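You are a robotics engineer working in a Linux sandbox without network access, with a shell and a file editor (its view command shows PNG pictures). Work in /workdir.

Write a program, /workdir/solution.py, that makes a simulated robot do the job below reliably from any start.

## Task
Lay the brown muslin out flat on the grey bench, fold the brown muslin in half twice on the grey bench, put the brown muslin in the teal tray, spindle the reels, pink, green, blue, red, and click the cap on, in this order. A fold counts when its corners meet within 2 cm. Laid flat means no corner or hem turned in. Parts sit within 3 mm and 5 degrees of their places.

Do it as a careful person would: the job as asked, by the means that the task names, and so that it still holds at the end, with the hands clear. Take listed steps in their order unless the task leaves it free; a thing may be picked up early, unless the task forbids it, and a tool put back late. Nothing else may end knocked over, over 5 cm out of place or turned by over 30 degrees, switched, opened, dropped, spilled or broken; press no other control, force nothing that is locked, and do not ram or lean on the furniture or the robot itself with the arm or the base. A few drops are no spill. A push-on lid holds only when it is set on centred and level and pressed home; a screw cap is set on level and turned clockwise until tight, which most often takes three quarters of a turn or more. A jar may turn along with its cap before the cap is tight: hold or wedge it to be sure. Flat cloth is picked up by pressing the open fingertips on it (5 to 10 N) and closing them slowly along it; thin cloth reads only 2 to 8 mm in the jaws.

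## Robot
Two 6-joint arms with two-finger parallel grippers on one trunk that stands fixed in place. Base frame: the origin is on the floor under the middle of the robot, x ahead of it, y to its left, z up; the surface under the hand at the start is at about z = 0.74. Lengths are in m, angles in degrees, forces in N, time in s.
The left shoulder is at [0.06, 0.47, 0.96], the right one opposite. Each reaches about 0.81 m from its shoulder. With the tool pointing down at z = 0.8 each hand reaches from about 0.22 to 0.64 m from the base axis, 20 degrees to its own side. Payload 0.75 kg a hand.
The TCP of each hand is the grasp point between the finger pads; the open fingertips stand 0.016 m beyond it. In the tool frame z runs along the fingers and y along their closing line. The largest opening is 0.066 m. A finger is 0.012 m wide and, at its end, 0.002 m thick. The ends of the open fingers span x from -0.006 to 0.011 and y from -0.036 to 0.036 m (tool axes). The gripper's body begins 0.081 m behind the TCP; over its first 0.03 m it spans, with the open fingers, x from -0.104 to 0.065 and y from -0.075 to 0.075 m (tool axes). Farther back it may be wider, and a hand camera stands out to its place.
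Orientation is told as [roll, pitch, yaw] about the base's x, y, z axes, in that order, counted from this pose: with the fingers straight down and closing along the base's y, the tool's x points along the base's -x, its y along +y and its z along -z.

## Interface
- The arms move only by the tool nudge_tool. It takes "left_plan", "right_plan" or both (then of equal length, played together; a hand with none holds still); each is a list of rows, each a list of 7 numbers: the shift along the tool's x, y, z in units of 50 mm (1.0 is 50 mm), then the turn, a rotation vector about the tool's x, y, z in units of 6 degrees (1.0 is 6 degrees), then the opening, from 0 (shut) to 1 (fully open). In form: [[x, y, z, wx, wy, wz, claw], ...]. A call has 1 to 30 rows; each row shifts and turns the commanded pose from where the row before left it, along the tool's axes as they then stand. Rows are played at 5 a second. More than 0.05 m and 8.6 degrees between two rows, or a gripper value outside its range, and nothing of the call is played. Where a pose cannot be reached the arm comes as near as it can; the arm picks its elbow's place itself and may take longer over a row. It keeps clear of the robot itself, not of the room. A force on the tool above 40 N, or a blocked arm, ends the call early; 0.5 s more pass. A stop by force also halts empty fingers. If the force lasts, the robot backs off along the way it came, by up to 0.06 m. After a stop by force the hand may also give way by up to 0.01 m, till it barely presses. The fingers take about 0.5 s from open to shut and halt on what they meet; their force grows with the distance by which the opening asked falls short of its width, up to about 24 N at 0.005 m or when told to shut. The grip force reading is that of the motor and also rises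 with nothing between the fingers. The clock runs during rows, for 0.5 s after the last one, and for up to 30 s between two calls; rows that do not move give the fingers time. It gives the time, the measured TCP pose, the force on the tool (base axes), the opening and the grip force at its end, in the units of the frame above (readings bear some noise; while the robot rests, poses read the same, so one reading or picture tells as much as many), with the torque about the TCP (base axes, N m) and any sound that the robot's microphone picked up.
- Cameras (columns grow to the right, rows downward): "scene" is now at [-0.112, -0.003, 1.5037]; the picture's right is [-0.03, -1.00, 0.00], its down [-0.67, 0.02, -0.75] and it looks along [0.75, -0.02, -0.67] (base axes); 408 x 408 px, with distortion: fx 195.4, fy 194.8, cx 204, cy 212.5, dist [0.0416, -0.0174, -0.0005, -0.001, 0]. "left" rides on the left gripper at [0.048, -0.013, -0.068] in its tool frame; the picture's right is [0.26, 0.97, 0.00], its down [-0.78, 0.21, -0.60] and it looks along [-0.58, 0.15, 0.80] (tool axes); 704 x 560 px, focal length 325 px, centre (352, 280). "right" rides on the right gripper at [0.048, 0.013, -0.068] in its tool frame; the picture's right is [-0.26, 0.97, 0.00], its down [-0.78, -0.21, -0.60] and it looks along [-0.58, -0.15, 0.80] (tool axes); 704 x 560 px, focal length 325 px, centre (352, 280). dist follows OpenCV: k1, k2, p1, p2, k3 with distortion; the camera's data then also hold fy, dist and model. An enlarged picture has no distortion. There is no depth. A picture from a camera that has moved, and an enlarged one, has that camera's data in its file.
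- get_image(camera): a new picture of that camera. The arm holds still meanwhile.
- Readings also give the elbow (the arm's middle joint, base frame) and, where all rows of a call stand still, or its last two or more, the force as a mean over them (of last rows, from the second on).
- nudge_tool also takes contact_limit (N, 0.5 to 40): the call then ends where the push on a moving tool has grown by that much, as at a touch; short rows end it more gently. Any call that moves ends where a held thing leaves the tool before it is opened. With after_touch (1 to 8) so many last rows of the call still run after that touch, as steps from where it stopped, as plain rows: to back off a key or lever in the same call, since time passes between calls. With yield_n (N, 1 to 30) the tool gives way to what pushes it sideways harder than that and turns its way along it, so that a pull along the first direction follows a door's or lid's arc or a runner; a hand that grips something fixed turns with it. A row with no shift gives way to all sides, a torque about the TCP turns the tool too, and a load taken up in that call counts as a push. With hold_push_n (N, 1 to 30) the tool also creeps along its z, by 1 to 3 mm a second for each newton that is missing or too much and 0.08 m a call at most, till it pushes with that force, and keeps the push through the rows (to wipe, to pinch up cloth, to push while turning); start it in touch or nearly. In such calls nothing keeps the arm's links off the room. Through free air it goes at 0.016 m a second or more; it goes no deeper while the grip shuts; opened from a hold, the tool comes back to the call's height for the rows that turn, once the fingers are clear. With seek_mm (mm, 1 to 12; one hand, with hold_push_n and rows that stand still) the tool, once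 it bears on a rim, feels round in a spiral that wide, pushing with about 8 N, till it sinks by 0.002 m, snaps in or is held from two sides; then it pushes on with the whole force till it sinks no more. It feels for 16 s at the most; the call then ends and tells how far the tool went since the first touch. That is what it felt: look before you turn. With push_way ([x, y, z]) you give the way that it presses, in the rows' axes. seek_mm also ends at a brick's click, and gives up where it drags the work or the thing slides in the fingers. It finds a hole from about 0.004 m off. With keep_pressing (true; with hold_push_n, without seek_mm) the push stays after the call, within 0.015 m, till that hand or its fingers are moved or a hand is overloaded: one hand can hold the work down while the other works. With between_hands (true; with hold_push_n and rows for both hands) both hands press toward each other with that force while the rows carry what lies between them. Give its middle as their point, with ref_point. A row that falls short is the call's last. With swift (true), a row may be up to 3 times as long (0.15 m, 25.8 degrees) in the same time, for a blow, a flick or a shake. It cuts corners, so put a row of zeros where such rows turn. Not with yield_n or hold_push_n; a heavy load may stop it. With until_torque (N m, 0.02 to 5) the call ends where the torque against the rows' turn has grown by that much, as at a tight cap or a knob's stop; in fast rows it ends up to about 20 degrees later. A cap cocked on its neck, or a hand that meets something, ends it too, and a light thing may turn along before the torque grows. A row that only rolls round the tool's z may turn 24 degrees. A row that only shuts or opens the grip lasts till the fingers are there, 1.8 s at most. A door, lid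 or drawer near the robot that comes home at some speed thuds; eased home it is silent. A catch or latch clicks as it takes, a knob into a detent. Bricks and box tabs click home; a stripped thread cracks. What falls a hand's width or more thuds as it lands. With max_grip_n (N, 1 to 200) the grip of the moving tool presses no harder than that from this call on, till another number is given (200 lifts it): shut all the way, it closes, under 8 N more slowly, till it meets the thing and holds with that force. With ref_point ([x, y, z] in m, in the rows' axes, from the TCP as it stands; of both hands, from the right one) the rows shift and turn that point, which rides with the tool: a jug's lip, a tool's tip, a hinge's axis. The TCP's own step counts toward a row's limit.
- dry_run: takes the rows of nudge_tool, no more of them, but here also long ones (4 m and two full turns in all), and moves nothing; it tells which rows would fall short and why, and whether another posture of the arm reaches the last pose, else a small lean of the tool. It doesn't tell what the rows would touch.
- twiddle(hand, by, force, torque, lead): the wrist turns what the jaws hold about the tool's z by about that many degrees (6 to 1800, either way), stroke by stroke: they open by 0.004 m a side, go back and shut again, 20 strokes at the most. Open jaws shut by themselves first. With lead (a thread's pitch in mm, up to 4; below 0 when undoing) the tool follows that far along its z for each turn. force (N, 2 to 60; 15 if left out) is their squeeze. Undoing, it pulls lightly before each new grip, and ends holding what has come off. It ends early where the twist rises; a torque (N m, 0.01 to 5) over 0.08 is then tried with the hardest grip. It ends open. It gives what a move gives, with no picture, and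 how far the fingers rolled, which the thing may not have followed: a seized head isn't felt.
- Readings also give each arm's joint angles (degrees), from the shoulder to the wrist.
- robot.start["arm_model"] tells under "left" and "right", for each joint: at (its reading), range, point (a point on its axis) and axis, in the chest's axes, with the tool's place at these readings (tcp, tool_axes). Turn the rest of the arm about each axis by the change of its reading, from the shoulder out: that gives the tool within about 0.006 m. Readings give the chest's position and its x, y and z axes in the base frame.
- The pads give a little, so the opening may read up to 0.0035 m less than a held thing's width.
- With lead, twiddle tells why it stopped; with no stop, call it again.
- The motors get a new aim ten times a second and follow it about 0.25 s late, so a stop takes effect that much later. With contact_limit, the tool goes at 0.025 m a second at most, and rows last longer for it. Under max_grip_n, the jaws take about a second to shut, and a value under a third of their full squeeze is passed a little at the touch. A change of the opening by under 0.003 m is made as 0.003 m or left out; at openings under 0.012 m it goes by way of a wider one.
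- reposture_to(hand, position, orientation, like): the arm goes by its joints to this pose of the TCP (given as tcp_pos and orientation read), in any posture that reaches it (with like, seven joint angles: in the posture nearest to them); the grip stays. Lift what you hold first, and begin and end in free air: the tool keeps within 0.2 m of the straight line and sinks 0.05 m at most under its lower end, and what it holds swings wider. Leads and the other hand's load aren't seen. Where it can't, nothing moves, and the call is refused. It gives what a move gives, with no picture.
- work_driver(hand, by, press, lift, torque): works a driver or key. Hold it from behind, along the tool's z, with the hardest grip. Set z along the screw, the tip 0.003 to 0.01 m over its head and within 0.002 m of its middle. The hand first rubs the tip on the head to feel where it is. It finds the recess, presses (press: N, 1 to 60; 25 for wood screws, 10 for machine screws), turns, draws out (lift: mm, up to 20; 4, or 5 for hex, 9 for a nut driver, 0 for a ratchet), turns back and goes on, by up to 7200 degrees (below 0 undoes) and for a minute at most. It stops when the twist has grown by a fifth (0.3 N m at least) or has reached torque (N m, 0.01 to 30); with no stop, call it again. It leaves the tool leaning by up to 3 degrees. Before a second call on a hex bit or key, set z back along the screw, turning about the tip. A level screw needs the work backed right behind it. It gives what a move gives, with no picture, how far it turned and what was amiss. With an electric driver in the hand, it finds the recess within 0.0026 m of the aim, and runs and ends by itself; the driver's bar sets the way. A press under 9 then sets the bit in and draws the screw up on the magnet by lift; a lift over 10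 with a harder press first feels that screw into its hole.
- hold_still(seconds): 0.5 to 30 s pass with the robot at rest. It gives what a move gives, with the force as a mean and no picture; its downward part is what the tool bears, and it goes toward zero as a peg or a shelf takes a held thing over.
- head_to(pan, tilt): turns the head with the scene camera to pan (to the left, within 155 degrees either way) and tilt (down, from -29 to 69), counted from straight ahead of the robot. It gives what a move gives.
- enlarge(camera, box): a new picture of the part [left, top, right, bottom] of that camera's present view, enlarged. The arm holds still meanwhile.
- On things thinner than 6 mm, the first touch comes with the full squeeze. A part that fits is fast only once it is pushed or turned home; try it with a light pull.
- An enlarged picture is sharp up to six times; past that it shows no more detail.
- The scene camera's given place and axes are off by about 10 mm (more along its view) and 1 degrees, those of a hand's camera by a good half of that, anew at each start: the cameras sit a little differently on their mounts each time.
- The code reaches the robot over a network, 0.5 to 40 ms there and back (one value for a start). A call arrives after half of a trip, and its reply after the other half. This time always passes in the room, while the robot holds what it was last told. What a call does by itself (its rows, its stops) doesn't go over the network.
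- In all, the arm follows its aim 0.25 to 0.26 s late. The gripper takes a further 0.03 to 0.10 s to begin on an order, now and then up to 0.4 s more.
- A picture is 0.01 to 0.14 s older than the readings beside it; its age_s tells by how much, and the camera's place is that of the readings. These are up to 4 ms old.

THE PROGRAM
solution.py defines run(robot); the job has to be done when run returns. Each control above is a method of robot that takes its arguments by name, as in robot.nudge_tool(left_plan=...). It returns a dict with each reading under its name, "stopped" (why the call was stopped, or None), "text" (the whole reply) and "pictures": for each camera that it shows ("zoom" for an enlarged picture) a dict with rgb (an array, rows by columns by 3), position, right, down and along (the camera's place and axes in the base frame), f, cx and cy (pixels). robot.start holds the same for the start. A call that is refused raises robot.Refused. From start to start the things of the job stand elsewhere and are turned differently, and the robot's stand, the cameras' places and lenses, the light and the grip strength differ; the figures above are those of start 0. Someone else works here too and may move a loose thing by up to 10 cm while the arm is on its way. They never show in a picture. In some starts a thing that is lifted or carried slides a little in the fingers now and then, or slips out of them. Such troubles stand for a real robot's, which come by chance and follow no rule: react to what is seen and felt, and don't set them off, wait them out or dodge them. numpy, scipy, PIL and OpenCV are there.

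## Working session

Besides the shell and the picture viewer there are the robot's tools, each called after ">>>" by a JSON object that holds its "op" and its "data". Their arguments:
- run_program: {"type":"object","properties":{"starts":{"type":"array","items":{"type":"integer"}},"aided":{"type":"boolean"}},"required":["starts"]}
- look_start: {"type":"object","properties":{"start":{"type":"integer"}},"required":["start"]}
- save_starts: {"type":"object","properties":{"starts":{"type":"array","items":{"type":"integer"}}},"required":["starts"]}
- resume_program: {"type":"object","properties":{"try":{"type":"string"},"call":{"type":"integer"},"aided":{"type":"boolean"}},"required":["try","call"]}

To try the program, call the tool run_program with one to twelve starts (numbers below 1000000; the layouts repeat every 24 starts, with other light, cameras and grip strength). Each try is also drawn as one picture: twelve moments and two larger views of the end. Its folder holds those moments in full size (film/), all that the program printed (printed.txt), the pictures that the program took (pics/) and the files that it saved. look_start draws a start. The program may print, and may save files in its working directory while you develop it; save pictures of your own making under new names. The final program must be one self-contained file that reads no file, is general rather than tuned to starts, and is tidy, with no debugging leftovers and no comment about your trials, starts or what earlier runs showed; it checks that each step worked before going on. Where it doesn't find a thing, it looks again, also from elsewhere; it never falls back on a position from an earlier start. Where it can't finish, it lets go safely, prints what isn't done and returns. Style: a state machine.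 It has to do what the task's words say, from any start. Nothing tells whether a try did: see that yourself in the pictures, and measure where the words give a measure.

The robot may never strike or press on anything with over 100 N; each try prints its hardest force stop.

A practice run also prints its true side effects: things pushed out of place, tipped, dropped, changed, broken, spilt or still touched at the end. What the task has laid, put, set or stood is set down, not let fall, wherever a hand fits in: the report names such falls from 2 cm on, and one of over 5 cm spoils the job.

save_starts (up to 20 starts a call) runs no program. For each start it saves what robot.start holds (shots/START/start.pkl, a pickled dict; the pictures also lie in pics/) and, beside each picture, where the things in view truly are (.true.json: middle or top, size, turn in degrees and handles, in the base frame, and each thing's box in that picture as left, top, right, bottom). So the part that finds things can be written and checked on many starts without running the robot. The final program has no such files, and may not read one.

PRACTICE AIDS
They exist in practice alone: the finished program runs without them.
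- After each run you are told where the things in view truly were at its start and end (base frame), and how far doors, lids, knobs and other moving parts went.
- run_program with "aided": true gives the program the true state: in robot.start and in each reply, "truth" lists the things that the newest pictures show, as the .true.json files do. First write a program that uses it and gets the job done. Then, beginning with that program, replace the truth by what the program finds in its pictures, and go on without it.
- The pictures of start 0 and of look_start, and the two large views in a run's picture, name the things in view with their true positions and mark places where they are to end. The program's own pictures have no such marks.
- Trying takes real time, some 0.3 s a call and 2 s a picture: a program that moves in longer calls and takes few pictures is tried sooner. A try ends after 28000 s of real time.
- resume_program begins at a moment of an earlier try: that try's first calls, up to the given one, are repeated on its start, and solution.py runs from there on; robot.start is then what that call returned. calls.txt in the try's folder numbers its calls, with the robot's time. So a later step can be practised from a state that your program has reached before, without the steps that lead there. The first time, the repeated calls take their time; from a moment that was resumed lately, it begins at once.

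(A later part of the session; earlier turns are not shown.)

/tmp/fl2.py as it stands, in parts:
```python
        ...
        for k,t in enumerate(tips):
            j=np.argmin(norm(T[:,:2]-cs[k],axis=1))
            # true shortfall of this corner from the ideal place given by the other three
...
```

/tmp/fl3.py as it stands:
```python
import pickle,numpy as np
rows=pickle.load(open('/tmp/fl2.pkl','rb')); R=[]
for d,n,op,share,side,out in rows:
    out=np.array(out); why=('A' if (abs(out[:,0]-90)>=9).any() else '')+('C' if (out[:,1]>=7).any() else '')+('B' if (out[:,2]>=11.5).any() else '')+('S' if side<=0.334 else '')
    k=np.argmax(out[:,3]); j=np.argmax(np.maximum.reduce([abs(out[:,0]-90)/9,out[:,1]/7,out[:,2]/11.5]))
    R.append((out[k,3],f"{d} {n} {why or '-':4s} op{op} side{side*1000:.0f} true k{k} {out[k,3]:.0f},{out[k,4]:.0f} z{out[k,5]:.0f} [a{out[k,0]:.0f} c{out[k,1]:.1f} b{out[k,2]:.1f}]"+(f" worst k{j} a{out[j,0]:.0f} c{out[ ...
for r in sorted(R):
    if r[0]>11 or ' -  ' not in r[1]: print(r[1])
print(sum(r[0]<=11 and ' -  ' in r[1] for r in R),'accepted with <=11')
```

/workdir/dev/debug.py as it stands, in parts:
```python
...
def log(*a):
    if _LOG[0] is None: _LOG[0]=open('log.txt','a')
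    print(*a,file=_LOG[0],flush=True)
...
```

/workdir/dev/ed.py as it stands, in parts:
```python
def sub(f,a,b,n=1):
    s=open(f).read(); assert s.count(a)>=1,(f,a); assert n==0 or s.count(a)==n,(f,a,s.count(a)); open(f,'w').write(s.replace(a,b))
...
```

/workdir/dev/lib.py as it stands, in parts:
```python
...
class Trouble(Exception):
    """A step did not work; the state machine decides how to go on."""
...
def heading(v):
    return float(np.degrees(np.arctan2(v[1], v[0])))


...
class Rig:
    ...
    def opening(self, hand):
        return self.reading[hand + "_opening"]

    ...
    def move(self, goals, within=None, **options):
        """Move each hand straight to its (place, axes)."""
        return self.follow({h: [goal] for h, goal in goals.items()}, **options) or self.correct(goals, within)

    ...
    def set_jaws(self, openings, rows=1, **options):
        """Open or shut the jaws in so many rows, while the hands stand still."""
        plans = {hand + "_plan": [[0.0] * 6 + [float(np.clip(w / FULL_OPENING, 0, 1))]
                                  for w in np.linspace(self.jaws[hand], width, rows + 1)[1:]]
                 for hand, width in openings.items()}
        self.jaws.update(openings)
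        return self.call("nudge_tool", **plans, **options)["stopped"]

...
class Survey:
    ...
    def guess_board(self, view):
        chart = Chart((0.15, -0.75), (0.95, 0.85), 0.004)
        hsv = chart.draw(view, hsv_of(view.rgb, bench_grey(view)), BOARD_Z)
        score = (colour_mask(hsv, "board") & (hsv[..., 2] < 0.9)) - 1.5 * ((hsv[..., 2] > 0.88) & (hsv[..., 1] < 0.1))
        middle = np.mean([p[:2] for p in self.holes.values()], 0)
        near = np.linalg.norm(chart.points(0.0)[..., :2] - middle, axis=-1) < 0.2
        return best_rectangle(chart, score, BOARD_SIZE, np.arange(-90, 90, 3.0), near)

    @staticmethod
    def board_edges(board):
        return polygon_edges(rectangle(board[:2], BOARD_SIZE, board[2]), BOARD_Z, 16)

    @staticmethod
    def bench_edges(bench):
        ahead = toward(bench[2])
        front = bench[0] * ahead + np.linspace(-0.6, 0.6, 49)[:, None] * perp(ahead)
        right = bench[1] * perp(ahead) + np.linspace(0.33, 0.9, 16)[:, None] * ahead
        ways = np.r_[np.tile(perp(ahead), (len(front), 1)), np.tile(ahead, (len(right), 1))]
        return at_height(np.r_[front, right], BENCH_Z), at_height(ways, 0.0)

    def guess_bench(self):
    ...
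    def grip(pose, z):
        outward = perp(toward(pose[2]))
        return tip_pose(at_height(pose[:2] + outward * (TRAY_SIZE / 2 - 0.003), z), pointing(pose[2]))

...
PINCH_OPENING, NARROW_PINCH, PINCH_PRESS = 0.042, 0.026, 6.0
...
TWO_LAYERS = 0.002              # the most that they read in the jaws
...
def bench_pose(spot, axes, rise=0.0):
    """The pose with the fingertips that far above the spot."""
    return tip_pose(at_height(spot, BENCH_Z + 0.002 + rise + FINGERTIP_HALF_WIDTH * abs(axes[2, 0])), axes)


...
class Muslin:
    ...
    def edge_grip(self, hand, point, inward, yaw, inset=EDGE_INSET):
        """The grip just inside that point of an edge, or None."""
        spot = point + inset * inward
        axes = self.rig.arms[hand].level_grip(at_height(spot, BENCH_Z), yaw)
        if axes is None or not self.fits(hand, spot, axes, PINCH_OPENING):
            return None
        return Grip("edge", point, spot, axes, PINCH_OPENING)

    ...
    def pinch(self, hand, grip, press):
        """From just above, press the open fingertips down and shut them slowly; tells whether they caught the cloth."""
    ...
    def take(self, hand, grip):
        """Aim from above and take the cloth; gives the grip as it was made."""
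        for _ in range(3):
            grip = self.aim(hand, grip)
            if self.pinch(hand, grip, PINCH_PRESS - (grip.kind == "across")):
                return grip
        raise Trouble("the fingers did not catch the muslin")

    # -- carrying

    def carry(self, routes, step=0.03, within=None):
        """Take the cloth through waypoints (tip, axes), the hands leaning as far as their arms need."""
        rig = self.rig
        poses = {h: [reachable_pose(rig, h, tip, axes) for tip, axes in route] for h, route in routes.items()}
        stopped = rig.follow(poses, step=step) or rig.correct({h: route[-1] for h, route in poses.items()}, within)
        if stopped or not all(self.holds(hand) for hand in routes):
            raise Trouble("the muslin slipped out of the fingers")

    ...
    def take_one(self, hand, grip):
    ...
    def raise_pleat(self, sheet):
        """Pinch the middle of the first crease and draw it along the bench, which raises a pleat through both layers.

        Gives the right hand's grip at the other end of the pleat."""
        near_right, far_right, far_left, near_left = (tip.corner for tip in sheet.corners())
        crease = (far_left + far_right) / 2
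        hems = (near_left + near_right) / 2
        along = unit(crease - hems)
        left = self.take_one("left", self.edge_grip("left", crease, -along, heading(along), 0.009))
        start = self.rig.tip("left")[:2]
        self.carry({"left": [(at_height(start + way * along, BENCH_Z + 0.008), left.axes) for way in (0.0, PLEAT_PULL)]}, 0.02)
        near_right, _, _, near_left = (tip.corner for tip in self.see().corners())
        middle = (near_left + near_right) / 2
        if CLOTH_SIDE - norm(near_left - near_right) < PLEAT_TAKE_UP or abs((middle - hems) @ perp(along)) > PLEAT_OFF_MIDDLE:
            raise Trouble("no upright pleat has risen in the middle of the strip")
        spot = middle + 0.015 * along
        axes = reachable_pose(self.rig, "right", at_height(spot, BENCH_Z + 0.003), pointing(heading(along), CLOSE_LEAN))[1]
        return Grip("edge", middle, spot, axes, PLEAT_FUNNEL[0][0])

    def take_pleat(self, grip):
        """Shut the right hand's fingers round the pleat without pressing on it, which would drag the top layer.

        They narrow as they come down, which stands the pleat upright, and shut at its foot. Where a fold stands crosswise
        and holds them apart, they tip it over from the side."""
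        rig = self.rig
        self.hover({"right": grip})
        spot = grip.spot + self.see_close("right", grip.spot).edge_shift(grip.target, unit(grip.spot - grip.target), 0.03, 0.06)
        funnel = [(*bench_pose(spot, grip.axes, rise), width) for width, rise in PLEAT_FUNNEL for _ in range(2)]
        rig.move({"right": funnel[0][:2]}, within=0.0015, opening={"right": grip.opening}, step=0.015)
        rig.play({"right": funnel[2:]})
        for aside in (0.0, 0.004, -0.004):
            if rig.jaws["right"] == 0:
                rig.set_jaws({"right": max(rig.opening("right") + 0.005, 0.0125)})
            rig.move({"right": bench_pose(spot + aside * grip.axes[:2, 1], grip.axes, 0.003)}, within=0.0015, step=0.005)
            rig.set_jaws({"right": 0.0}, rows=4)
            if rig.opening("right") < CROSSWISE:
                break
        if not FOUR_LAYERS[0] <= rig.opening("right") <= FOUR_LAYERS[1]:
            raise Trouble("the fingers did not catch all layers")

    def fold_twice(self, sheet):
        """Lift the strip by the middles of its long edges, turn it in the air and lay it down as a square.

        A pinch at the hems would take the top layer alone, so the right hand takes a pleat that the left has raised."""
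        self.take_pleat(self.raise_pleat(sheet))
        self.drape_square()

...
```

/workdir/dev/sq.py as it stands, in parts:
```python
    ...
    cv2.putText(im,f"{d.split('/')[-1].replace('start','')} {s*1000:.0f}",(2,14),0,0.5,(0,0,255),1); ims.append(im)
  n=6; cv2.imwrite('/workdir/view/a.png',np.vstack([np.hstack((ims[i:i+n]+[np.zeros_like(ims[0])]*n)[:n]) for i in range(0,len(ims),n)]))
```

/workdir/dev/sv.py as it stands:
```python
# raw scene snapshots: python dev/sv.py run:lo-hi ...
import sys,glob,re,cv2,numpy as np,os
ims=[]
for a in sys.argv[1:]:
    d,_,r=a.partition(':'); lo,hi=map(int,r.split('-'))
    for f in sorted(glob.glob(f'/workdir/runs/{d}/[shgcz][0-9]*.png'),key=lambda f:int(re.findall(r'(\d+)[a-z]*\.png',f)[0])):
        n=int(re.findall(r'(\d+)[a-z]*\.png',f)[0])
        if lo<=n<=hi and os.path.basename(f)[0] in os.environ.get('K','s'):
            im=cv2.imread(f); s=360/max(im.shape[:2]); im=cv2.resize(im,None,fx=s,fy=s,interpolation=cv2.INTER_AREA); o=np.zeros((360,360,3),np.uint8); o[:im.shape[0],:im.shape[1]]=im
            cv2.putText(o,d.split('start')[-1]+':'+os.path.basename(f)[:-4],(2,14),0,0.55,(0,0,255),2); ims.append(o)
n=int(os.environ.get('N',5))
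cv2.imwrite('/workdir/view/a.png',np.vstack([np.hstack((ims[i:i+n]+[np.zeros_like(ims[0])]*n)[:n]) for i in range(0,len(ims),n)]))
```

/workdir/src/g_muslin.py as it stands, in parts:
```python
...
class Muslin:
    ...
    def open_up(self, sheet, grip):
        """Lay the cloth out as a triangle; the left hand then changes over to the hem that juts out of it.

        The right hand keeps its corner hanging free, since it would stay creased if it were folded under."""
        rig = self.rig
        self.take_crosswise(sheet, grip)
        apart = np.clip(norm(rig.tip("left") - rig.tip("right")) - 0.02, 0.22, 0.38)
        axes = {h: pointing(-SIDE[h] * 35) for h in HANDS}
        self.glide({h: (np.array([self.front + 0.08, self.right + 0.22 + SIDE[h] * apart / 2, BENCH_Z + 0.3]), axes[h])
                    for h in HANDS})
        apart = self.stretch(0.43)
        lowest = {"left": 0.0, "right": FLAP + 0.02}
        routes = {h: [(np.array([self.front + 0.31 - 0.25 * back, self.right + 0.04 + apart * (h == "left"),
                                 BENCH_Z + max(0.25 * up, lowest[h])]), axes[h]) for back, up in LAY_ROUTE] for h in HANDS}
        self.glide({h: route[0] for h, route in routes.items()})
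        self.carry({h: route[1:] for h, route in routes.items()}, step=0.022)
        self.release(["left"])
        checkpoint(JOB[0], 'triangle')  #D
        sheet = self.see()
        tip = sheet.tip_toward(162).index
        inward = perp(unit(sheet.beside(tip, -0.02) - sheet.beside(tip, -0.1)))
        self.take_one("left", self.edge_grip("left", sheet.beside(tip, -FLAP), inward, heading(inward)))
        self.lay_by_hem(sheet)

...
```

```bash
cd /workdir; export OMP_NUM_THREADS=1; sed -i 's/np.argmin(norm(/np.argmin(np.linalg.norm(/' /tmp/fl2.py; time python /tmp/fl2.py; python /tmp/fl3.py
```

```text
139
180_start34 149 B    op1.0 side352 true k3 2,3 z14 [a89 c1.3 b14.9]
175_start36 160 B    op0.99 side350 true k1 5,8 z0 [a90 c3.6 b12.7]
145_start21 267 B    op1.0 side340 true k2 6,10 z0 [a86 c1.6 b5.9] worst k1 a89 c4.0 b17.1
172_start26 181 B    op0.98 side351 true k3 7,13 z12 [a91 c1.4 b11.8]
155_start16 261 B    op0.98 side343 true k2 7,21 z0 [a86 c2.2 b6.3] worst k3 a90 c1.8 b15.8
180_start46 153 B    op0.99 side346 true k0 7,10 z0 [a91 c1.1 b5.6] worst k3 a90 c1.1 b12.3
155_start16 193 B    op0.97 side343 true k3 8,26 z17 [a89 c1.9 b16.3]
145_start21 196 B    op0.98 side340 true k2 8,10 z0 [a87 c1.9 b5.1] worst k1 a90 c4.6 b16.5
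155_start16 227 B    op0.98 side345 true k2 8,20 z0 [a86 c2.2 b5.8] worst k3 a89 c1.5 b16.5
/145_start5 720 B    op0.97 side342 true k3 8,21 z15 [a94 c1.1 b10.2] worst k1 a89 c2.1 b11.7
145_start12 305 B    op0.98 side345 true k0 8,15 z22 [a96 c3.3 b12.9]
145_start17 500 S    op0.95 side333 true k0 10,22 z18 [a93 c2.1 b0.0] worst k1 a93 c5.3 b4.6
145_start21 551 B    op0.97 side346 true k3 10,14 z2 [a91 c1.6 b4.3] worst k2 a87 c3.1 b12.1
145_start21 231 B    op0.97 side337 true k2 10,11 z0 [a86 c2.6 b5.9] worst k1 a90 c4.7 b16.7
145_start21 682 BS   op0.96 side332 true k3 11,12 z0 [a91 c1.3 b3.9] worst k2 a87 c3.3 b14.2
155_start20 546 -    op0.97 side350 true k3 11,17 z10 [a92 c1.6 b11.0]
145_start12 207 B    op0.98 side343 true k1 11,41 z0 [a95 c2.5 b19.9]
172_start46 562 CB   op0.97 side341 true k1 11,31 z7 [a93 c10.9 b24.3]
155_start15 269 -    op0.97 side344 true k3 11,12 z0 [a88 c1.1 b10.5]
/145_start8 326 B    op0.98 side345 true k0 12,16 z12 [a92 c0.8 b12.0]
/145_start8 282 B    op0.98 side346 true k0 12,14 z12 [a92 c1.0 b13.1]
175_start44 244 -    op0.96 side346 true k0 12,18 z9 [a92 c0.8 b11.0]
180_start40 155 B    op0.98 side342 true k2 12,13 z1 [a88 c2.2 b2.4] worst k3 a90 c1.0 b11.8
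145_start21 647 B    op0.98 side341 true k3 12,14 z1 [a90 c1.2 b4.4] worst k2 a87 c3.0 b14.3
/145_start8 291 B    op0.98 side345 true k0 12,15 z12 [a92 c0.9 b12.2]
172_start39 524 -    op0.98 side347 true k2 12,25 z0 [a89 c4.6 b5.4] worst k1 a90 c4.9 b5.4
172_start39 707 -    op0.97 side346 true k2 12,30 z0 [a89 c6.8 b7.5]
145_start17 509 S    op0.96 side333 true k0 12,21 z18 [a94 c1.9 b2.1] worst k1 a93 c4.7 b5.8
172_start45 247 -    op0.96 side341 true k3 13,16 z0 [a91 c4.6 b4.1]
/145_start4 338 B    op0.98 side347 true k0 13,16 z11 [a92 c1.1 b14.5]
155_start15 278 -    op0.96 side339 true k3 13,14 z0 [a87 c1.8 b11.0]
155_start15 436 -    op0.97 side342 true k3 13,13 z0 [a89 c1.5 b8.2]
155_start15 314 -    op0.97 side340 true k3 13,16 z0 [a89 c1.4 b8.7]
155_start15 323 -    op0.96 side340 true k3 13,16 z0 [a89 c1.5 b9.0]
/145_start0 286 -    op0.97 side338 true k2 14,17 z11 [a88 c2.8 b5.0] worst k1 a91 c3.8 b6.0
172_start33 568 -    op0.97 side347 true k3 14,15 z10 [a88 c1.8 b7.9]
/145_start4 301 B    op0.97 side347 true k0 14,16 z11 [a92 c0.9 b13.2]
155_start20 300 -    op0.97 side348 true k2 15,17 z15 [a87 c3.8 b4.8]
/145_start9 610 B    op0.97 side342 true k2 15,23 z0 [a88 c2.7 b3.7] worst k3 a93 c3.6 b13.1
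/145_start2 636 -    op0.97 side343 true k1 15,19 z0 [a92 c3.2 b10.5]
/145_start2 602 B    op0.98 side344 true k1 15,20 z0 [a92 c4.4 b12.6]
155_start15 367 -    op0.96 side340 true k3 15,15 z0 [a89 c1.8 b9.3]
/145_start1 649 -    op0.96 side344 true k2 15,16 z0 [a88 c4.0 b5.6] worst k1 a89 c4.6 b3.2
172_start45 422 -    op0.96 side344 true k2 16,20 z9 [a87 c3.2 b7.1]
172_start39 396 C    op0.98 side348 true k2 16,24 z0 [a90 c4.9 b7.1] worst k1 a86 c7.2 b10.5
/145_start8 148 B    op0.99 side348 true k1 16,19 z0 [a89 c4.3 b21.9]
172_start39 458 B    op0.98 side348 true k3 16,21 z16 [a93 c3.8 b14.3]
/145_start2 673 -    op0.98 side342 true k1 16,20 z0 [a92 c3.4 b10.5]
/145_start8 220 B    op0.98 side344 true k1 17,21 z0 [a89 c4.7 b19.4]
/145_start9 680 B    op0.95 side341 true k2 17,21 z0 [a87 c2.8 b2.8] worst k3 a93 c3.1 b13.9
/145_start8 182 B    op0.97 side346 true k1 17,24 z0 [a90 c4.4 b18.3]
/145_start4 675 B    op0.98 side346 true k3 17,20 z10 [a92 c1.1 b13.6]
/145_start9 645 B    op0.96 side341 true k2 18,19 z0 [a87 c3.2 b3.8] worst k3 a92 c3.5 b14.8
/145_start4 190 B    op0.98 side346 true k1 18,21 z0 [a89 c3.9 b24.1]
/145_start1 612 -    op0.96 side342 true k2 18,19 z0 [a92 c3.3 b8.9]
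172_start24 612 B    op0.97 side346 true k2 18,24 z0 [a89 c2.5 b15.5]
/145_start4 712 B    op0.98 side347 true k3 19,22 z10 [a93 c0.8 b13.3]
/145_start4 224 B    op0.98 side345 true k1 19,23 z0 [a89 c3.3 b23.6]
/145_start3 641 B    op0.97 side349 true k2 19,22 z0 [a84 c2.6 b16.4]
/145_start4 531 B    op0.97 side346 true k2 20,22 z0 [a88 c3.5 b18.2]
172_start24 718 B    op0.96 side346 true k2 20,21 z0 [a86 c4.1 b15.5]
/145_start4 155 B    op0.97 side346 true k1 20,23 z0 [a88 c3.7 b26.1]
145_start12 241 B    op0.96 side335 true k1 21,55 z2 [a99 c4.7 b14.0]
/145_start4 606 B    op0.98 side349 true k2 21,23 z0 [a85 c5.0 b19.9]
/145_start4 568 B    op0.97 side347 true k2 22,22 z0 [a85 c3.2 b19.7]
/145_start3 569 B    op0.96 side344 true k2 22,26 z0 [a85 c3.7 b17.2]
145_start21 479 B    op0.96 side344 true k2 22,30 z0 [a90 c6.0 b15.0]
/145_start3 605 B    op0.96 side346 true k2 23,27 z0 [a84 c2.9 b16.6]
172_start35 327 B    op0.97 side346 true k1 23,27 z0 [a90 c4.5 b21.9]
172_start35 551 B    op0.96 side344 true k2 26,30 z0 [a87 c4.6 b17.3]
/145_start3 404 B    op0.97 side346 true k1 27,31 z4 [a92 c2.8 b21.0]
/145_start3 439 B    op0.97 side347 true k1 27,30 z4 [a91 c4.6 b21.6]
145_start21 515 B    op0.96 side345 true k2 27,34 z0 [a87 c5.1 b17.2]
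/145_start3 231 B    op0.97 side348 true k1 28,33 z0 [a92 c3.9 b21.9]
/145_start3 302 B    op0.97 side346 true k1 28,34 z0 [a93 c3.9 b21.2]
/145_start3 265 B    op0.96 side347 true k1 29,35 z0 [a91 c3.2 b23.0]
145_start12 173 ACBS op0.97 side329 true k1 32,60 z0 [a100 c8.1 b20.0]
62 accepted with <=11
real	0m10.992s
user	0m9.366s
sys	0m1.541s
```

```bash
cd /workdir; for s in 32 29 31 35; do echo == $s; awk '/checkpoint.*fold_twice/{f=1} f' runs/180_start$s/log.txt | cut -c1-170 | head -16; done; python - <<'EOF'
import cv2,numpy as np,glob,re
ims=[]
for s,lo,n in ((32,'fold_twice',4),(29,'fold_twice',8)):
    d=f'/workdir/runs/180_start{s}/'
    k=int([l for l in open(d+'log.txt') if 'checkpoint' in l and lo in l][0].split()[2])
    fs=sorted((f for f in glob.glob(d+'[sgh][0-9]*.png') if int(f[-7:-4])>k),key=lambda f:f[-7:-4])
    fs=[f for f in fs if f[-8]!='h'][:n]
    for f in fs:
        im=cv2.imread(f)
        if f[-8]=='s': h,w=im.shape[:2]; im=im[int(h*.2):int(h*.85),int(w*.15):int(w*.95)]
        im=cv2.resize(im,(440,350)); cv2.putText(im,f'{s}:{f[-8:-4]}',(2,14),0,0.55,(0,0,255),2); ims.append(im)
while len(ims)%4: ims.append(np.zeros_like(ims[0]))
cv2.imwrite('/workdir/view/a.png',np.vstack([np.hstack(ims[i:i+4]) for i in range(0,len(ims),4)]))
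EOF
```

```text
== 32
== checkpoint 181 fold_twice 290.0
s182 share 0.51 (0.280,-0.073 a92 c1.0 b0.0) (0.455,-0.068 a92 c0.7 b2.4) (0.457,0.285 a82 c0.9 b3.5) (0.279,0.287 a93 c0.8 b0.0)
     true [[0.278, 0.287, 0.741], [0.283, -0.067, 0.741], [0.28, -0.075, 0.743], [0.279, 0.28, 0.755]] open 0.51 top 0.755
   folded 1 [-1.0, 1.0, 2.0, 8.0] 1.02
  pressed edge [0.442, 0.109] yaw 0 [189 t298.6] left tip[0.4422, 0.1067, 0.7438] lean0 F[-0.7, -0.8, 9.2] w0.042
  shut [191 t303.4] left tip[0.4446, 0.1075, 0.7643] lean0 F[0.5, -0.8, -2.1] w0.0018
s194 share 0.49 (0.350,-0.074 a91 c0.6 b0.0) (0.524,-0.057 a89 c0.5 b2.9) (0.519,0.264 a90 c0.7 b0.0) (0.346,0.278 a92 c0.9 b0.0)
     true [[0.346, 0.279, 0.741], [0.351, -0.069, 0.741], [0.35, -0.076, 0.743], [0.347, 0.272, 0.755]] open 0.48 top 0.763
  pleat -0.001 -0.006
TROUBLE fold_twice no upright pleat has risen in the middle of the strip
== checkpoint 198 spread 312.4
== 29
== checkpoint 211 fold_twice 325.5
s212 share 0.51 (0.280,-0.067 a101 c1.0 b0.0) (0.452,-0.071 a90 c0.0 b2.5) (0.461,0.287 a83 c0.9 b2.1) (0.281,0.290 a92 c0.9 b0.0)
     true [[0.279, 0.288, 0.743], [0.28, -0.067, 0.741], [0.281, -0.067, 0.742], [0.279, 0.282, 0.752]] open 0.5 top 0.752
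   folded 1 [-4.0, 5.0, 4.0, 5.0] 1.03
  pressed edge [0.44, 0.108] yaw -1 [220 t334.8] left tip[0.4414, 0.1069, 0.743] lean0 F[-0.3, 0.0, 8.6] w0.0415
  shut [222 t339.4] left tip[0.4416, 0.1056, 0.7622] lean0 F[3.0, -2.6, -2.2] w0.0023
s225 share 0.47 (0.320,-0.045 a99 c1.1 b2.1) (0.493,-0.058 a90 c0.8 b0.0) (0.496,0.268 a82 c0.9 b3.7) (0.318,0.258 a92 c0.9 b0.0)
     true [[0.316, 0.256, 0.744], [0.321, -0.046, 0.741], [0.322, -0.046, 0.742], [0.317, 0.251, 0.753]] open 0.45 top 0.77
  pleat 0.049 -0.004
  pleat shut [240 t366.3] right tip[0.3362, 0.107, 0.7481] lean29 F[-1.0, -0.8, 4.0] w0.009
  pleat shut [248 t373.4] right tip[0.3363, 0.1115, 0.7478] lean29 F[0.3, 4.9, 8.7] w0.0026
   ridge [-4.0, 301.0, 4.0] [-8.0, 287.0, 11.0] low [0.322, -0.046] [0.322, -0.045] top 0.767
== checkpoint 250 gripped2 373.4
   lifted [-19.0, 15.0, 13.0] [2.0, 4.0, -3.0] [-25.0, 19.0, 31.0] low [0.337, 0.1] [0.337, 0.1] [0.337, 0.1] top 0.955
  lifted w 0.0023 0.0026 [0.154, -0.006, 0.002]
   laid [11.0, -25.0, 4.0] [-3.0, 1.0, 0.0] [29.0, -32.0, 11.0] low [0.255, -0.046] [0.255, -0.046] [0.255, -0.046] top 0.757
== 31
== checkpoint 190 fold_twice 304.9
s191 share 0.51 (0.298,-0.119 a91 c0.7 b2.3) (0.472,-0.114 a92 c0.8 b2.5) (0.474,0.235 a84 c1.1 b4.0) (0.296,0.238 a91 c0.6 b2.7)
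     true [[0.296, 0.239, 0.744], [0.302, -0.116, 0.741], [0.297, -0.119, 0.746], [0.297, 0.236, 0.751]] open 0.52 top 0.751
   folded 1 [-1.0, -2.0, 2.0, 6.0] 1.01
  pressed edge [0.459, 0.06] yaw 0 [200 t315.0] left tip[0.4586, 0.0607, 0.7434] lean0 F[2.7, -2.2, 11.2] w0.0416
  shut [202 t319.6] left tip[0.4572, 0.0598, 0.7621] lean0 F[3.8, -3.3, -1.5] w0.0023
s205 share 0.46 (0.337,-0.095 a90 c0.7 b2.1) (0.510,-0.104 a90 c0.7 b2.4) (0.509,0.221 a89 c0.7 b2.7) (0.336,0.213 a91 c0.7 b3.0)
     true [[0.334, 0.213, 0.744], [0.342, -0.093, 0.741], [0.336, -0.096, 0.746], [0.336, 0.21, 0.751]] open 0.45 top 0.773
  pleat 0.044 -0.001
  pleat shut [218 t339.9] right tip[0.3551, 0.059, 0.7468] lean24 F[-1.6, -2.9, 5.3] w0.0048
   ridge [-8.0, 293.0, 2.0] [0.0, 293.0, 5.0] low [0.339, -0.088] [0.333, -0.09] top 0.769
== checkpoint 220 gripped2 339.9
   lifted [0.0, 30.0, -1.0] [8.0, 13.0, -1.0] [2.0, 34.0, 0.0] low [0.343, 0.041] [0.343, 0.041] [0.343, 0.041] top 0.957
  lifted w 0.0023 0.0048 [0.153, -0.001, 0.006]
   laid [-3.0, -2.0, 5.0] [-3.0, 9.0, 1.0] [-1.0, -1.0, 12.0] low [0.317, -0.111] [0.317, -0.111] [0.317, -0.111] top 0.753
== checkpoint 230 fetch_tray 361.1
== 35
== checkpoint 217 fold_twice 330.9
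s218 share 0.51 (0.308,-0.116 a94 c1.1 b2.5) (0.485,-0.113 a82 c1.9 b5.6) (0.485,0.235 a86 c1.2 b0.0) (0.306,0.241 a92 c0.6 b3.6)
     true [[0.304, 0.238, 0.751], [0.306, -0.114, 0.743], [0.307, -0.116, 0.742], [0.308, 0.24, 0.745]] open 0.5 top 0.751
   folded 1 [1.0, -4.0, 2.0, 5.0] 1.02
  pressed edge [0.466, 0.062] yaw 0 [223 t338.4] left tip[0.4659, 0.0619, 0.7442] lean0 F[0.3, -0.3, 12.0] w0.0414
  shut [225 t343.0] left tip[0.4657, 0.0639, 0.7622] lean1 F[2.0, -0.6, -1.6] w0.0023
s228 share 0.46 (0.347,-0.088 a95 c1.0 b0.0) (0.518,-0.101 a90 c0.6 b2.1) (0.519,0.225 a89 c0.6 b2.7) (0.349,0.216 a96 c1.0 b2.9)
     true [[0.345, 0.211, 0.751], [0.346, -0.087, 0.743], [0.347, -0.089, 0.743], [0.347, 0.215, 0.746]] open 0.45 top 0.774
  pleat 0.048 0.001
  pleat shut [243 t364.5] right tip[0.3599, 0.0634, 0.7472] lean24 F[2.9, 5.0, 0.5] w0.0042
   ridge [1.0, 286.0, 8.0] [2.0, 291.0, 3.0] low [0.341, -0.08] [0.342, -0.082] top 0.771
== checkpoint 245 gripped2 364.5
   lifted [-6.0, 23.0, 4.0] [3.0, -5.0, 3.0] [-3.0, 16.0, 2.0] low [0.35, 0.058] [0.35, 0.058] [0.35, 0.058] top 0.962
  lifted w 0.0023 0.0042 [0.154, 0.001, 0.003]
   laid [2.0, -7.0, 10.0] [4.0, -1.0, 0.0] [0.0, -5.0, 4.0] low [0.324, -0.104] [0.324, -0.104] [0.324, -0.104] top 0.753
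== checkpoint 255 fetch_tray 384.9
```

View /workdir/view/a.png

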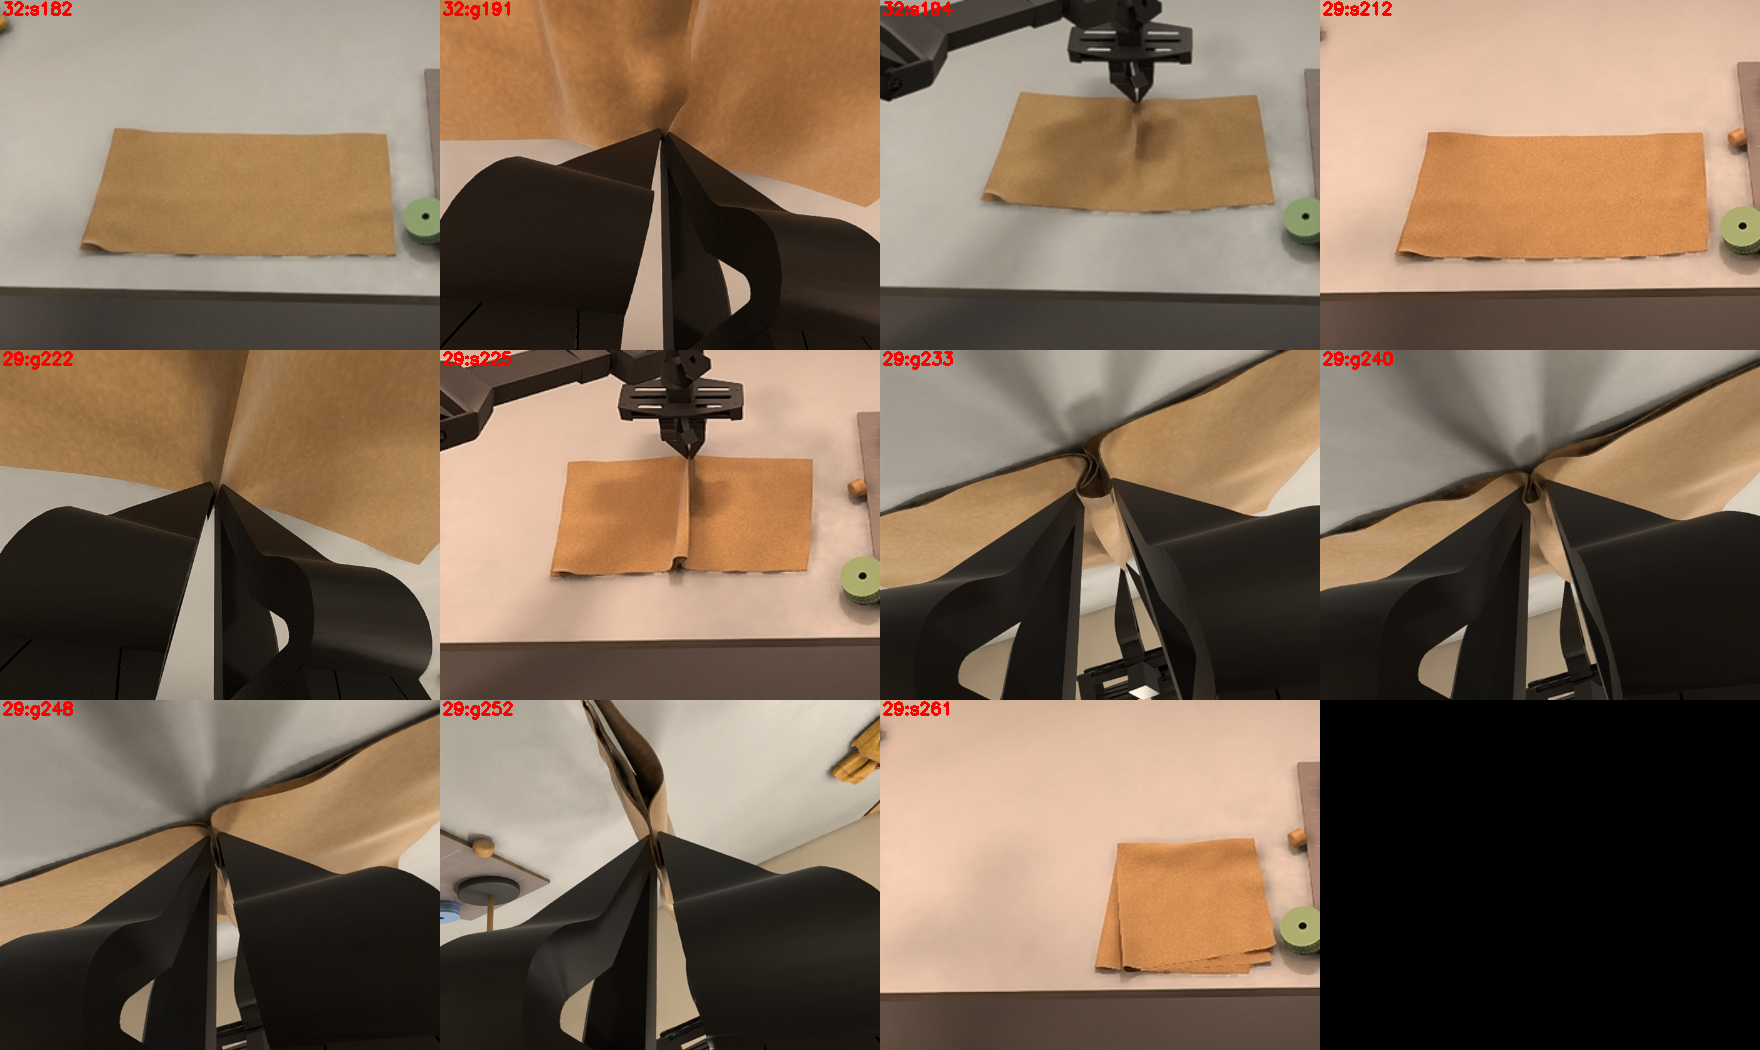

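```bash
cd /workdir; python - <<'EOF'
import glob,re
for d in sorted(glob.glob('/workdir/runs/1[6-8][0-9]_start*')):
    try: L=open(d+'/log.txt').read().splitlines()
    except: continue
    for i,l in enumerate(L):
        if re.match(r'  pleat -?\d',l):
            sh=[x for x in L[max(i-6,0):i] if x.startswith('  shut')]; pr=[x for x in L[max(i-8,0):i] if x.startswith('  pressed')]
            nx=[]
            for x in L[i+1:i+16]:
                if 'pleat shut' in x: nx.append(x.split()[-1])
                if x.startswith('   laid'): nx.append(x[8:].split('low')[0]); break
                if x.startswith('TROUBLE'): nx.append('T'); break
            s0=[k for k in range(i) if re.match(r's\d+ share',L[k])][-2]
            cs=re.findall(r'\(([-\d.]+),([-\d.]+) a',L[s0]); crease=(float(cs[1][0])+float(cs[2][0]))/2
            tip=eval(re.search(r'tip(\[.*?\])',pr[-1]).group(1)) if pr else [0,0,0]
            F=re.search(r'F\[(.*?)\]',pr[-1]).group(1).split(',')[-1] if pr else ''
            print(d[-11:],sh[-1].split()[-1] if sh else '', 'inset %.0f'%((crease-tip[0])*1000),'F',F,l.strip(),*nx)
EOF
```

```text
167_start12 w0.0018 inset 11 F  9.1 pleat 0.046
167_start12 w0.0018 inset 5 F  10.9 pleat 0.104
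168_start12 w0.0018 inset 11 F  7.9 pleat 0.072
168_start12 w0.0022 inset 17 F  9.7 pleat 0.034
169_start12 w0.0018 inset 11 F  9.5 pleat 0.049
169_start12 w0.0018 inset 7 F  11.5 pleat 0.066
169_start12 w0.0018 inset 0 F  12.0 pleat 0.087
170_start12 w0.0018 inset 11 F  11.6 pleat 0.081 w0.0026 [-7.0, -2.0, -9.0] [-12.0, 14.0, -9.0] [-7.0, 5.0, -2.0] 
171_start12 w0.0018 inset 12 F  9.0 pleat 0.057 w0.0029 [-40.0, 41.0, -3.0] [-39.0, 46.0, -2.0] [-18.0, 15.0, -2.0] 
172_start24 w0.0039 inset 15 F  10.6 pleat 0.041 0.001 T
172_start24 w0.0018 inset 14 F  8.6 pleat 0.051 -0.002 w0.0036 [-35.0, 23.0, 2.0] [0.0, 2.0, 1.0] [-6.0, -2.0, 2.0] 
172_start26 w0.0013 inset 15 F  8.3 pleat 0.054 -0.002 w0.0032 [4.0, -13.0, 2.0] [2.0, -5.0, 3.0] [6.0, -6.0, 0.0] 
172_start26 w0.0018 inset 32 F  8.5 pleat 0.023 -0.003 T
172_start26 w0.0018 inset 19 F  10.7 pleat 0.045 -0.005 T
172_start27 w0.0022 inset 17 F  9.0 pleat 0.05 -0.004 w0.0031 [3.0, -2.0, -5.0] [1.0, 3.0, -5.0] [14.0, 4.0, 13.0] 
172_start27 w0.0017 inset 12 F  7.2 pleat 0.037 0.008 T
172_start27 w0.0017 inset 16 F  8.2 pleat 0.041 0.004 T
172_start28 w0.0019 inset 6 F  9.8 pleat 0.039 -0.001 T
172_start28 w0.002 inset 13 F  7.8 pleat 0.063 -0.003 w0.0025 [-20.0, 39.0, 1.0] [8.0, 2.0, 2.0] [10.0, 1.0, 1.0] 
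172_start28 w0.0012 inset 19 F  8.1 pleat 0.057 -0.002 w0.0031 [1.0, 2.0, -7.0] [5.0, -0.0, -7.0] [-2.0, 4.0, -7.0] 
172_start29 w0.0023 inset 19 F  12.0 pleat 0.051 -0.002 w0.0043 [-3.0, 1.0, 1.0] [-1.0, 5.0, 0.0] [-2.0, 3.0, 12.0] 
172_start32 w0.0018 inset 16 F  7.2 pleat 0.002 -0.008 T
172_start32 w0.0022 inset 16 F  9.3 pleat 0.048 -0.003 w0.0033 [-4.0, -3.0, 3.0] [0.0, 6.0, 1.0] [3.0, 1.0, 17.0] 
172_start33 w0.0016 inset 18 F  9.8 pleat 0.039 -0.005 T
172_start33 w0.002 inset 17 F  9.8 pleat 0.052 -0.003 w0.0032 [-31.0, 35.0, -7.0] [-15.0, 20.0, -10.0] [2.0, 12.0, 0.0] 
172_start35 w0.0023 inset 16 F  9.6 pleat 0.046 0.0 T
172_start39 w0.0015 inset 12 F  9.6 pleat -0.001 0.004 T
172_start45 w0.0018 inset 14 F  8.4 pleat 0.02 -0.009 T
172_start45 w0.0023 inset 23 F  13.1 pleat 0.052 0.002 w0.0035 [-17.0, 12.0, 3.0] [-1.0, 2.0, -1.0] [-1.0, 5.0, -1.0] 
172_start46 w0.0016 inset 17 F  10.5 pleat 0.042 -0.005 T
172_start47 w0.0023 inset 14 F  10.3 pleat 0.058 -0.001 w0.0029 [6.0, -3.0, -3.0] [6.0, -1.0, 1.0] [4.0, 5.0, -2.0] 
173_start12 w0.0018 inset 11 F  11.1 pleat 0.06 -0.005 w0.0021 w0.0027 [-59.0, 62.0, -8.0] [-48.0, 65.0, -3.0] [0.0, 4.0, -3.0] 
174_start12 w0.0018 inset 11 F  9.2 pleat 0.063 -0.005 w0.0029 [-17.0, 11.0, -6.0] [-14.0, 22.0, -6.0] [-18.0, 11.0, -5.0] 
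175_start25 w0.0021 inset 16 F  9.7 pleat 0.051 -0.002 w0.0032 [-5.0, -7.0, 3.0] [-2.0, 5.0, 1.0] [3.0, -4.0, 15.0] 
175_start30 w0.0023 inset 18 F  10.4 pleat 0.056 -0.003 w0.0034 [-3.0, 0.0, 1.0] [-2.0, 7.0, 0.0] [-1.0, 1.0, 10.0] 
175_start31 w0.0023 inset 20 F  8.0 pleat 0.05 -0.001 w0.0035 [-2.0, -2.0, 3.0] [-1.0, 5.0, 0.0] [-1.0, -5.0, 6.0] 
175_start34 w0.002 inset 16 F  10.5 pleat 0.046 -0.001 w0.0112 w0.0 T
175_start36 w0.0023 inset 19 F  11.6 pleat 0.046 -0.001 w0.0031 [-1.0, -6.0, 4.0] [6.0, -2.0, 0.0] [-3.0, -2.0, 3.0] 
175_start40 w0.0022 inset 18 F  7.9 pleat 0.045 -0.001 w0.0034 [-5.0, 1.0, 2.0] [-0.0, 8.0, 1.0] [-2.0, 4.0, 11.0] 
175_start42 w0.0022 inset 20 F  10.9 pleat 0.041 -0.001 w0.0076 w0.0 T
175_start43 w0.0036 inset 12 F  11.3 pleat 0.045 -0.001 w0.0074 [64.0, -125.0, 3.0] [65.0, -112.0, 3.0] [3.0, 26.0, -2.0] 
175_start44 w0.0019 inset 18 F  8.9 pleat 0.052 -0.001 w0.0065 [10.0, -13.0, 5.0] [-1.0, -3.0, 1.0] [16.0, -12.0, -2.0] 
176_start12 w0.0016 inset 9 F  11.6 pleat -0.011 -0.021 T
177_start12 w0.0018 inset 11 F  8.5 pleat 0.05 -0.009 T
178_start12 w0.0078 inset 12 F  8.6 pleat 0.047 -0.005 w0.0 w0.0 T
179_start12 w0.0016 inset 10 F  9.1 pleat 0.048 -0.009 w0.0075 w0.0061 w0.004 [-28.0, 44.0, 6.0] [-16.0, 52.0, 6.0] [-1.0, -2.0, -3.0] 
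180_start29 w0.0023 inset 15 F  8.6 pleat 0.049 -0.004 w0.009 w0.0026 [11.0, -25.0, 4.0] [-3.0, 1.0, 0.0] [29.0, -32.0, 11.0] 
180_start31 w0.0023 inset 14 F  11.2 pleat 0.044 -0.001 w0.0048 [-3.0, -2.0, 5.0] [-3.0, 9.0, 1.0] [-1.0, -1.0, 12.0] 
180_start32 w0.0018 inset 14 F  9.2 pleat -0.001 -0.006 T
180_start35 w0.0023 inset 19 F  12.0 pleat 0.048 0.001 w0.0042 [2.0, -7.0, 10.0] [4.0, -1.0, 0.0] [0.0, -5.0, 4.0] 
```

```bash
cd /workdir; cat > /tmp/k4.py <<'EOF'
exec(open('/workdir/dev/ed.py').read())
sub(G,'''    @staticmethod
    def lies_open(tip):
        """Whether a corner is square and whole, rather than turned in."""
        return abs(tip.angle - 90) < 9 and tip.crooked < 0.007 and tip.blunt < 0.0115
''','''    @staticmethod
    def lies_open(tip):
        """Whether a corner is square and whole, rather than turned in. A near one looks blunter where it curls up."""
        return abs(tip.angle - 90) < 9 and tip.crooked < 0.007 and tip.blunt < (0.015 if tip.inward[0] > 0 else 0.0125)
''')
sub(G,'for aside in (0.0, 0.004, -0.004):','for aside in (0.0, -0.003, 0.003):')
sub(G,'''        left = self.take_one("left", self.edge_grip("left", crease, -along, heading(along), 0.009))
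''','''        left = self.take_one("left", self.edge_grip("left", crease, -along, heading(along), 0.009))
        if self.rig.opening("left") < TWO_LAYERS:
            self.pinch_again("left", left)
''')
sub(G,'''    # -- carrying
''','''    def pinch_again(self, hand, grip):
        """Open the fingers and pinch harder at the same spot, to take the lower layer too."""
        self.rig.move({hand: bench_pose(grip.spot, grip.axes, 0.003)}, step=0.012)
        self.rig.set_jaws({hand: 0.02}, rows=2)
        self.rig.move({hand: bench_pose(grip.spot, grip.axes, 0.02)}, step=0.012)
        if not self.pinch(hand, grip, PINCH_PRESS + 3.0):
            raise Trouble("the fingers did not catch the muslin")

    # -- carrying
''')
EOF
python /tmp/k4.py; grep -n "inward" src/c_vision.py | head; cat > dev/t69.py <<'EOF'
def STOP(job,t): return job.state in('fetch_tray','move_tray_aside','fold_once','spread') or t>170
EOF
python build.py dev/t69.py; python dev/names.py
```

```text
248:Tip = namedtuple("Tip", "index point inward angle crooked blunt corner")
292:        inward = unit(perp(lines[0][1] - lines[1][1]))
293:        return Tip(index, self.edge[index], inward, (heading(lines[1][1]) - heading(lines[0][1])) % 360, crooked,
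312:    def edge_shift(self, point, inward, least, most):
314:        aside, depth = np.abs((self.edge - point) @ perp(inward)), (self.edge - point) @ inward
318:        return np.percentile(depth[near], 70) * inward
332:        inward = toward(yaw) * np.sign(toward(yaw) @ tip.inward)
334:        cloth = self.inside(tip.point + along[:, None, None] * inward + across[:, None] * perp(inward)) > self.chart.cell / 2
343:        return tip.point + along[row] * inward + np.clip(taken.mean(), middle - spare / 2, middle + spare / 2) * perp(inward)
UNUSED _copy
UNUSED persistent_id
UNUSED persistent_load
UNUSED reducer_override
```

>>> {"op": "resume_program", "data": {"try": "146_start12", "call": 341, "aided": true}}

```text
start 12: the program ran to its end; ended at 582 s after 29 calls; force stops 0; side effects: ck tray was pushed out of place; picture: runs/181_start12/film.png
truly, at the start (base frame, m): brown muslin middle [0.494, 0.033, 0.765], its own corners [[0.455, 0.028, 0.743], [0.511, -0.055, 0.751], [0.499, 0.109, 0.772], [0.479, 0.162, 0.741]], 17% lying open; grey bench top [0.63, 0.085, 0.74], turned -90.0 degrees; tray top [0.469, 0.299, 0.745], turned -88.0 degrees; pink lace reel middle [0.295, -0.105, 0.756], turned 167.0 degrees; green lace reel middle [0.37, -0.334, 0.756], turned 179.0 degrees; blue lace reel middle [0.344, -0.193, 0.76], turned -66.0 degrees; red lace reel middle [0.32, -0.268, 0.76], turned -90.0 degrees; wooden end cap middle [0.37, -0.09, 0.749], turned -159.0 degrees; small project board middle [0.42, -0.22, 0.744], turned -90.0 degrees; reel spindle middle [0.51, -0.195, 0.805], turned -90.0 degrees; teal tray middle [0.469, 0.299, 0.755], turned -88.0 degrees
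truly, at the end (base frame, m): brown muslin middle [0.422, 0.1, 0.745], its own corners [[0.347, -0.05, 0.748], [0.36, -0.051, 0.741], [0.326, 0.235, 0.748], [0.323, 0.243, 0.741]], 42% lying open; grey bench top [0.63, 0.085, 0.74], turned -90.0 degrees; tray top [0.367, 0.623, 0.745], turned -90.0 degrees; pink lace reel middle [0.295, -0.105, 0.756], turned 167.0 degrees; green lace reel middle [0.37, -0.334, 0.756], turned 179.0 degrees; blue lace reel middle [0.344, -0.193, 0.76], turned -66.0 degrees; red lace reel middle [0.32, -0.268, 0.76], turned -90.0 degrees; wooden end cap middle [0.37, -0.09, 0.749], turned -159.0 degrees; teal tray middle [0.367, 0.623, 0.755], turned -90.0 degrees; small project board middle [0.42, -0.22, 0.744], turned -90.0 degrees; reel spindle middle [0.51, -0.195, 0.805], turned -90.0 degrees; yellow t-shirt middle [0.593, 0.6, 0.772], its own corners (two of the hem, then the upper outer ends) [[0.514, 0.595, 0.741], [0.586, 0.603, 0.741], [0.642, 0.501, 0.741], [0.538, 0.676, 0.741]], the middle of its top edge [0.677, 0.577, 0.745], 20% lying open
```

```bash
cd /workdir; cat runs/181_start12/log.txt; K=sg N=4 python dev/sv.py 181_start12:343-420
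```

```text
restore /workdir/runs/146_start12/ck_0341_fold_twice.pkl 0.0002
s342 share 0.51 (0.282,-0.072 a96 c1.7 b4.6) (0.448,-0.068 a103 c1.8 b2.4) (0.463,0.280 a85 c1.1 b0.0) (0.284,0.281 a95 c0.8 b0.0)
     true [[0.285, -0.071, 0.748], [0.298, -0.073, 0.741], [0.283, 0.278, 0.748], [0.285, 0.283, 0.741]] open 0.5 top 0.756
   folded 1 [-10.0, -4.0, 3.0, 0.0] 1.01
  pressed edge [0.444, 0.106] yaw 1 [350 t551.5] left tip[0.4443, 0.1065, 0.7446] lean0 F[-1.0, -0.6, 11.6] w0.0419
  shut [352 t555.6] left tip[0.446, 0.1052, 0.763] lean1 F[2.0, -1.9, -1.0] w0.0018
  pressed edge [0.444, 0.106] yaw 1 [361 t569.3] left tip[0.4446, 0.1071, 0.7444] lean0 F[0.6, -0.7, 13.6] w0.0413
  shut [363 t573.6] left tip[0.4425, 0.1074, 0.7628] lean1 F[2.5, -2.0, -2.8] w0.0022
s366 share 0.44 (0.342,-0.051 a94 c0.7 b4.8) (0.517,-0.040 a103 c1.9 b2.7) (0.503,0.256 a80 c0.6 b2.4) (0.325,0.242 a98 c0.7 b0.0)
     true [[0.345, -0.051, 0.748], [0.358, -0.052, 0.741], [0.324, 0.234, 0.748], [0.321, 0.242, 0.741]] open 0.42 top 0.78
  pleat 0.059 -0.01
TROUBLE fold_twice no upright pleat has risen in the middle of the strip
== checkpoint 370 spread 582.2
```

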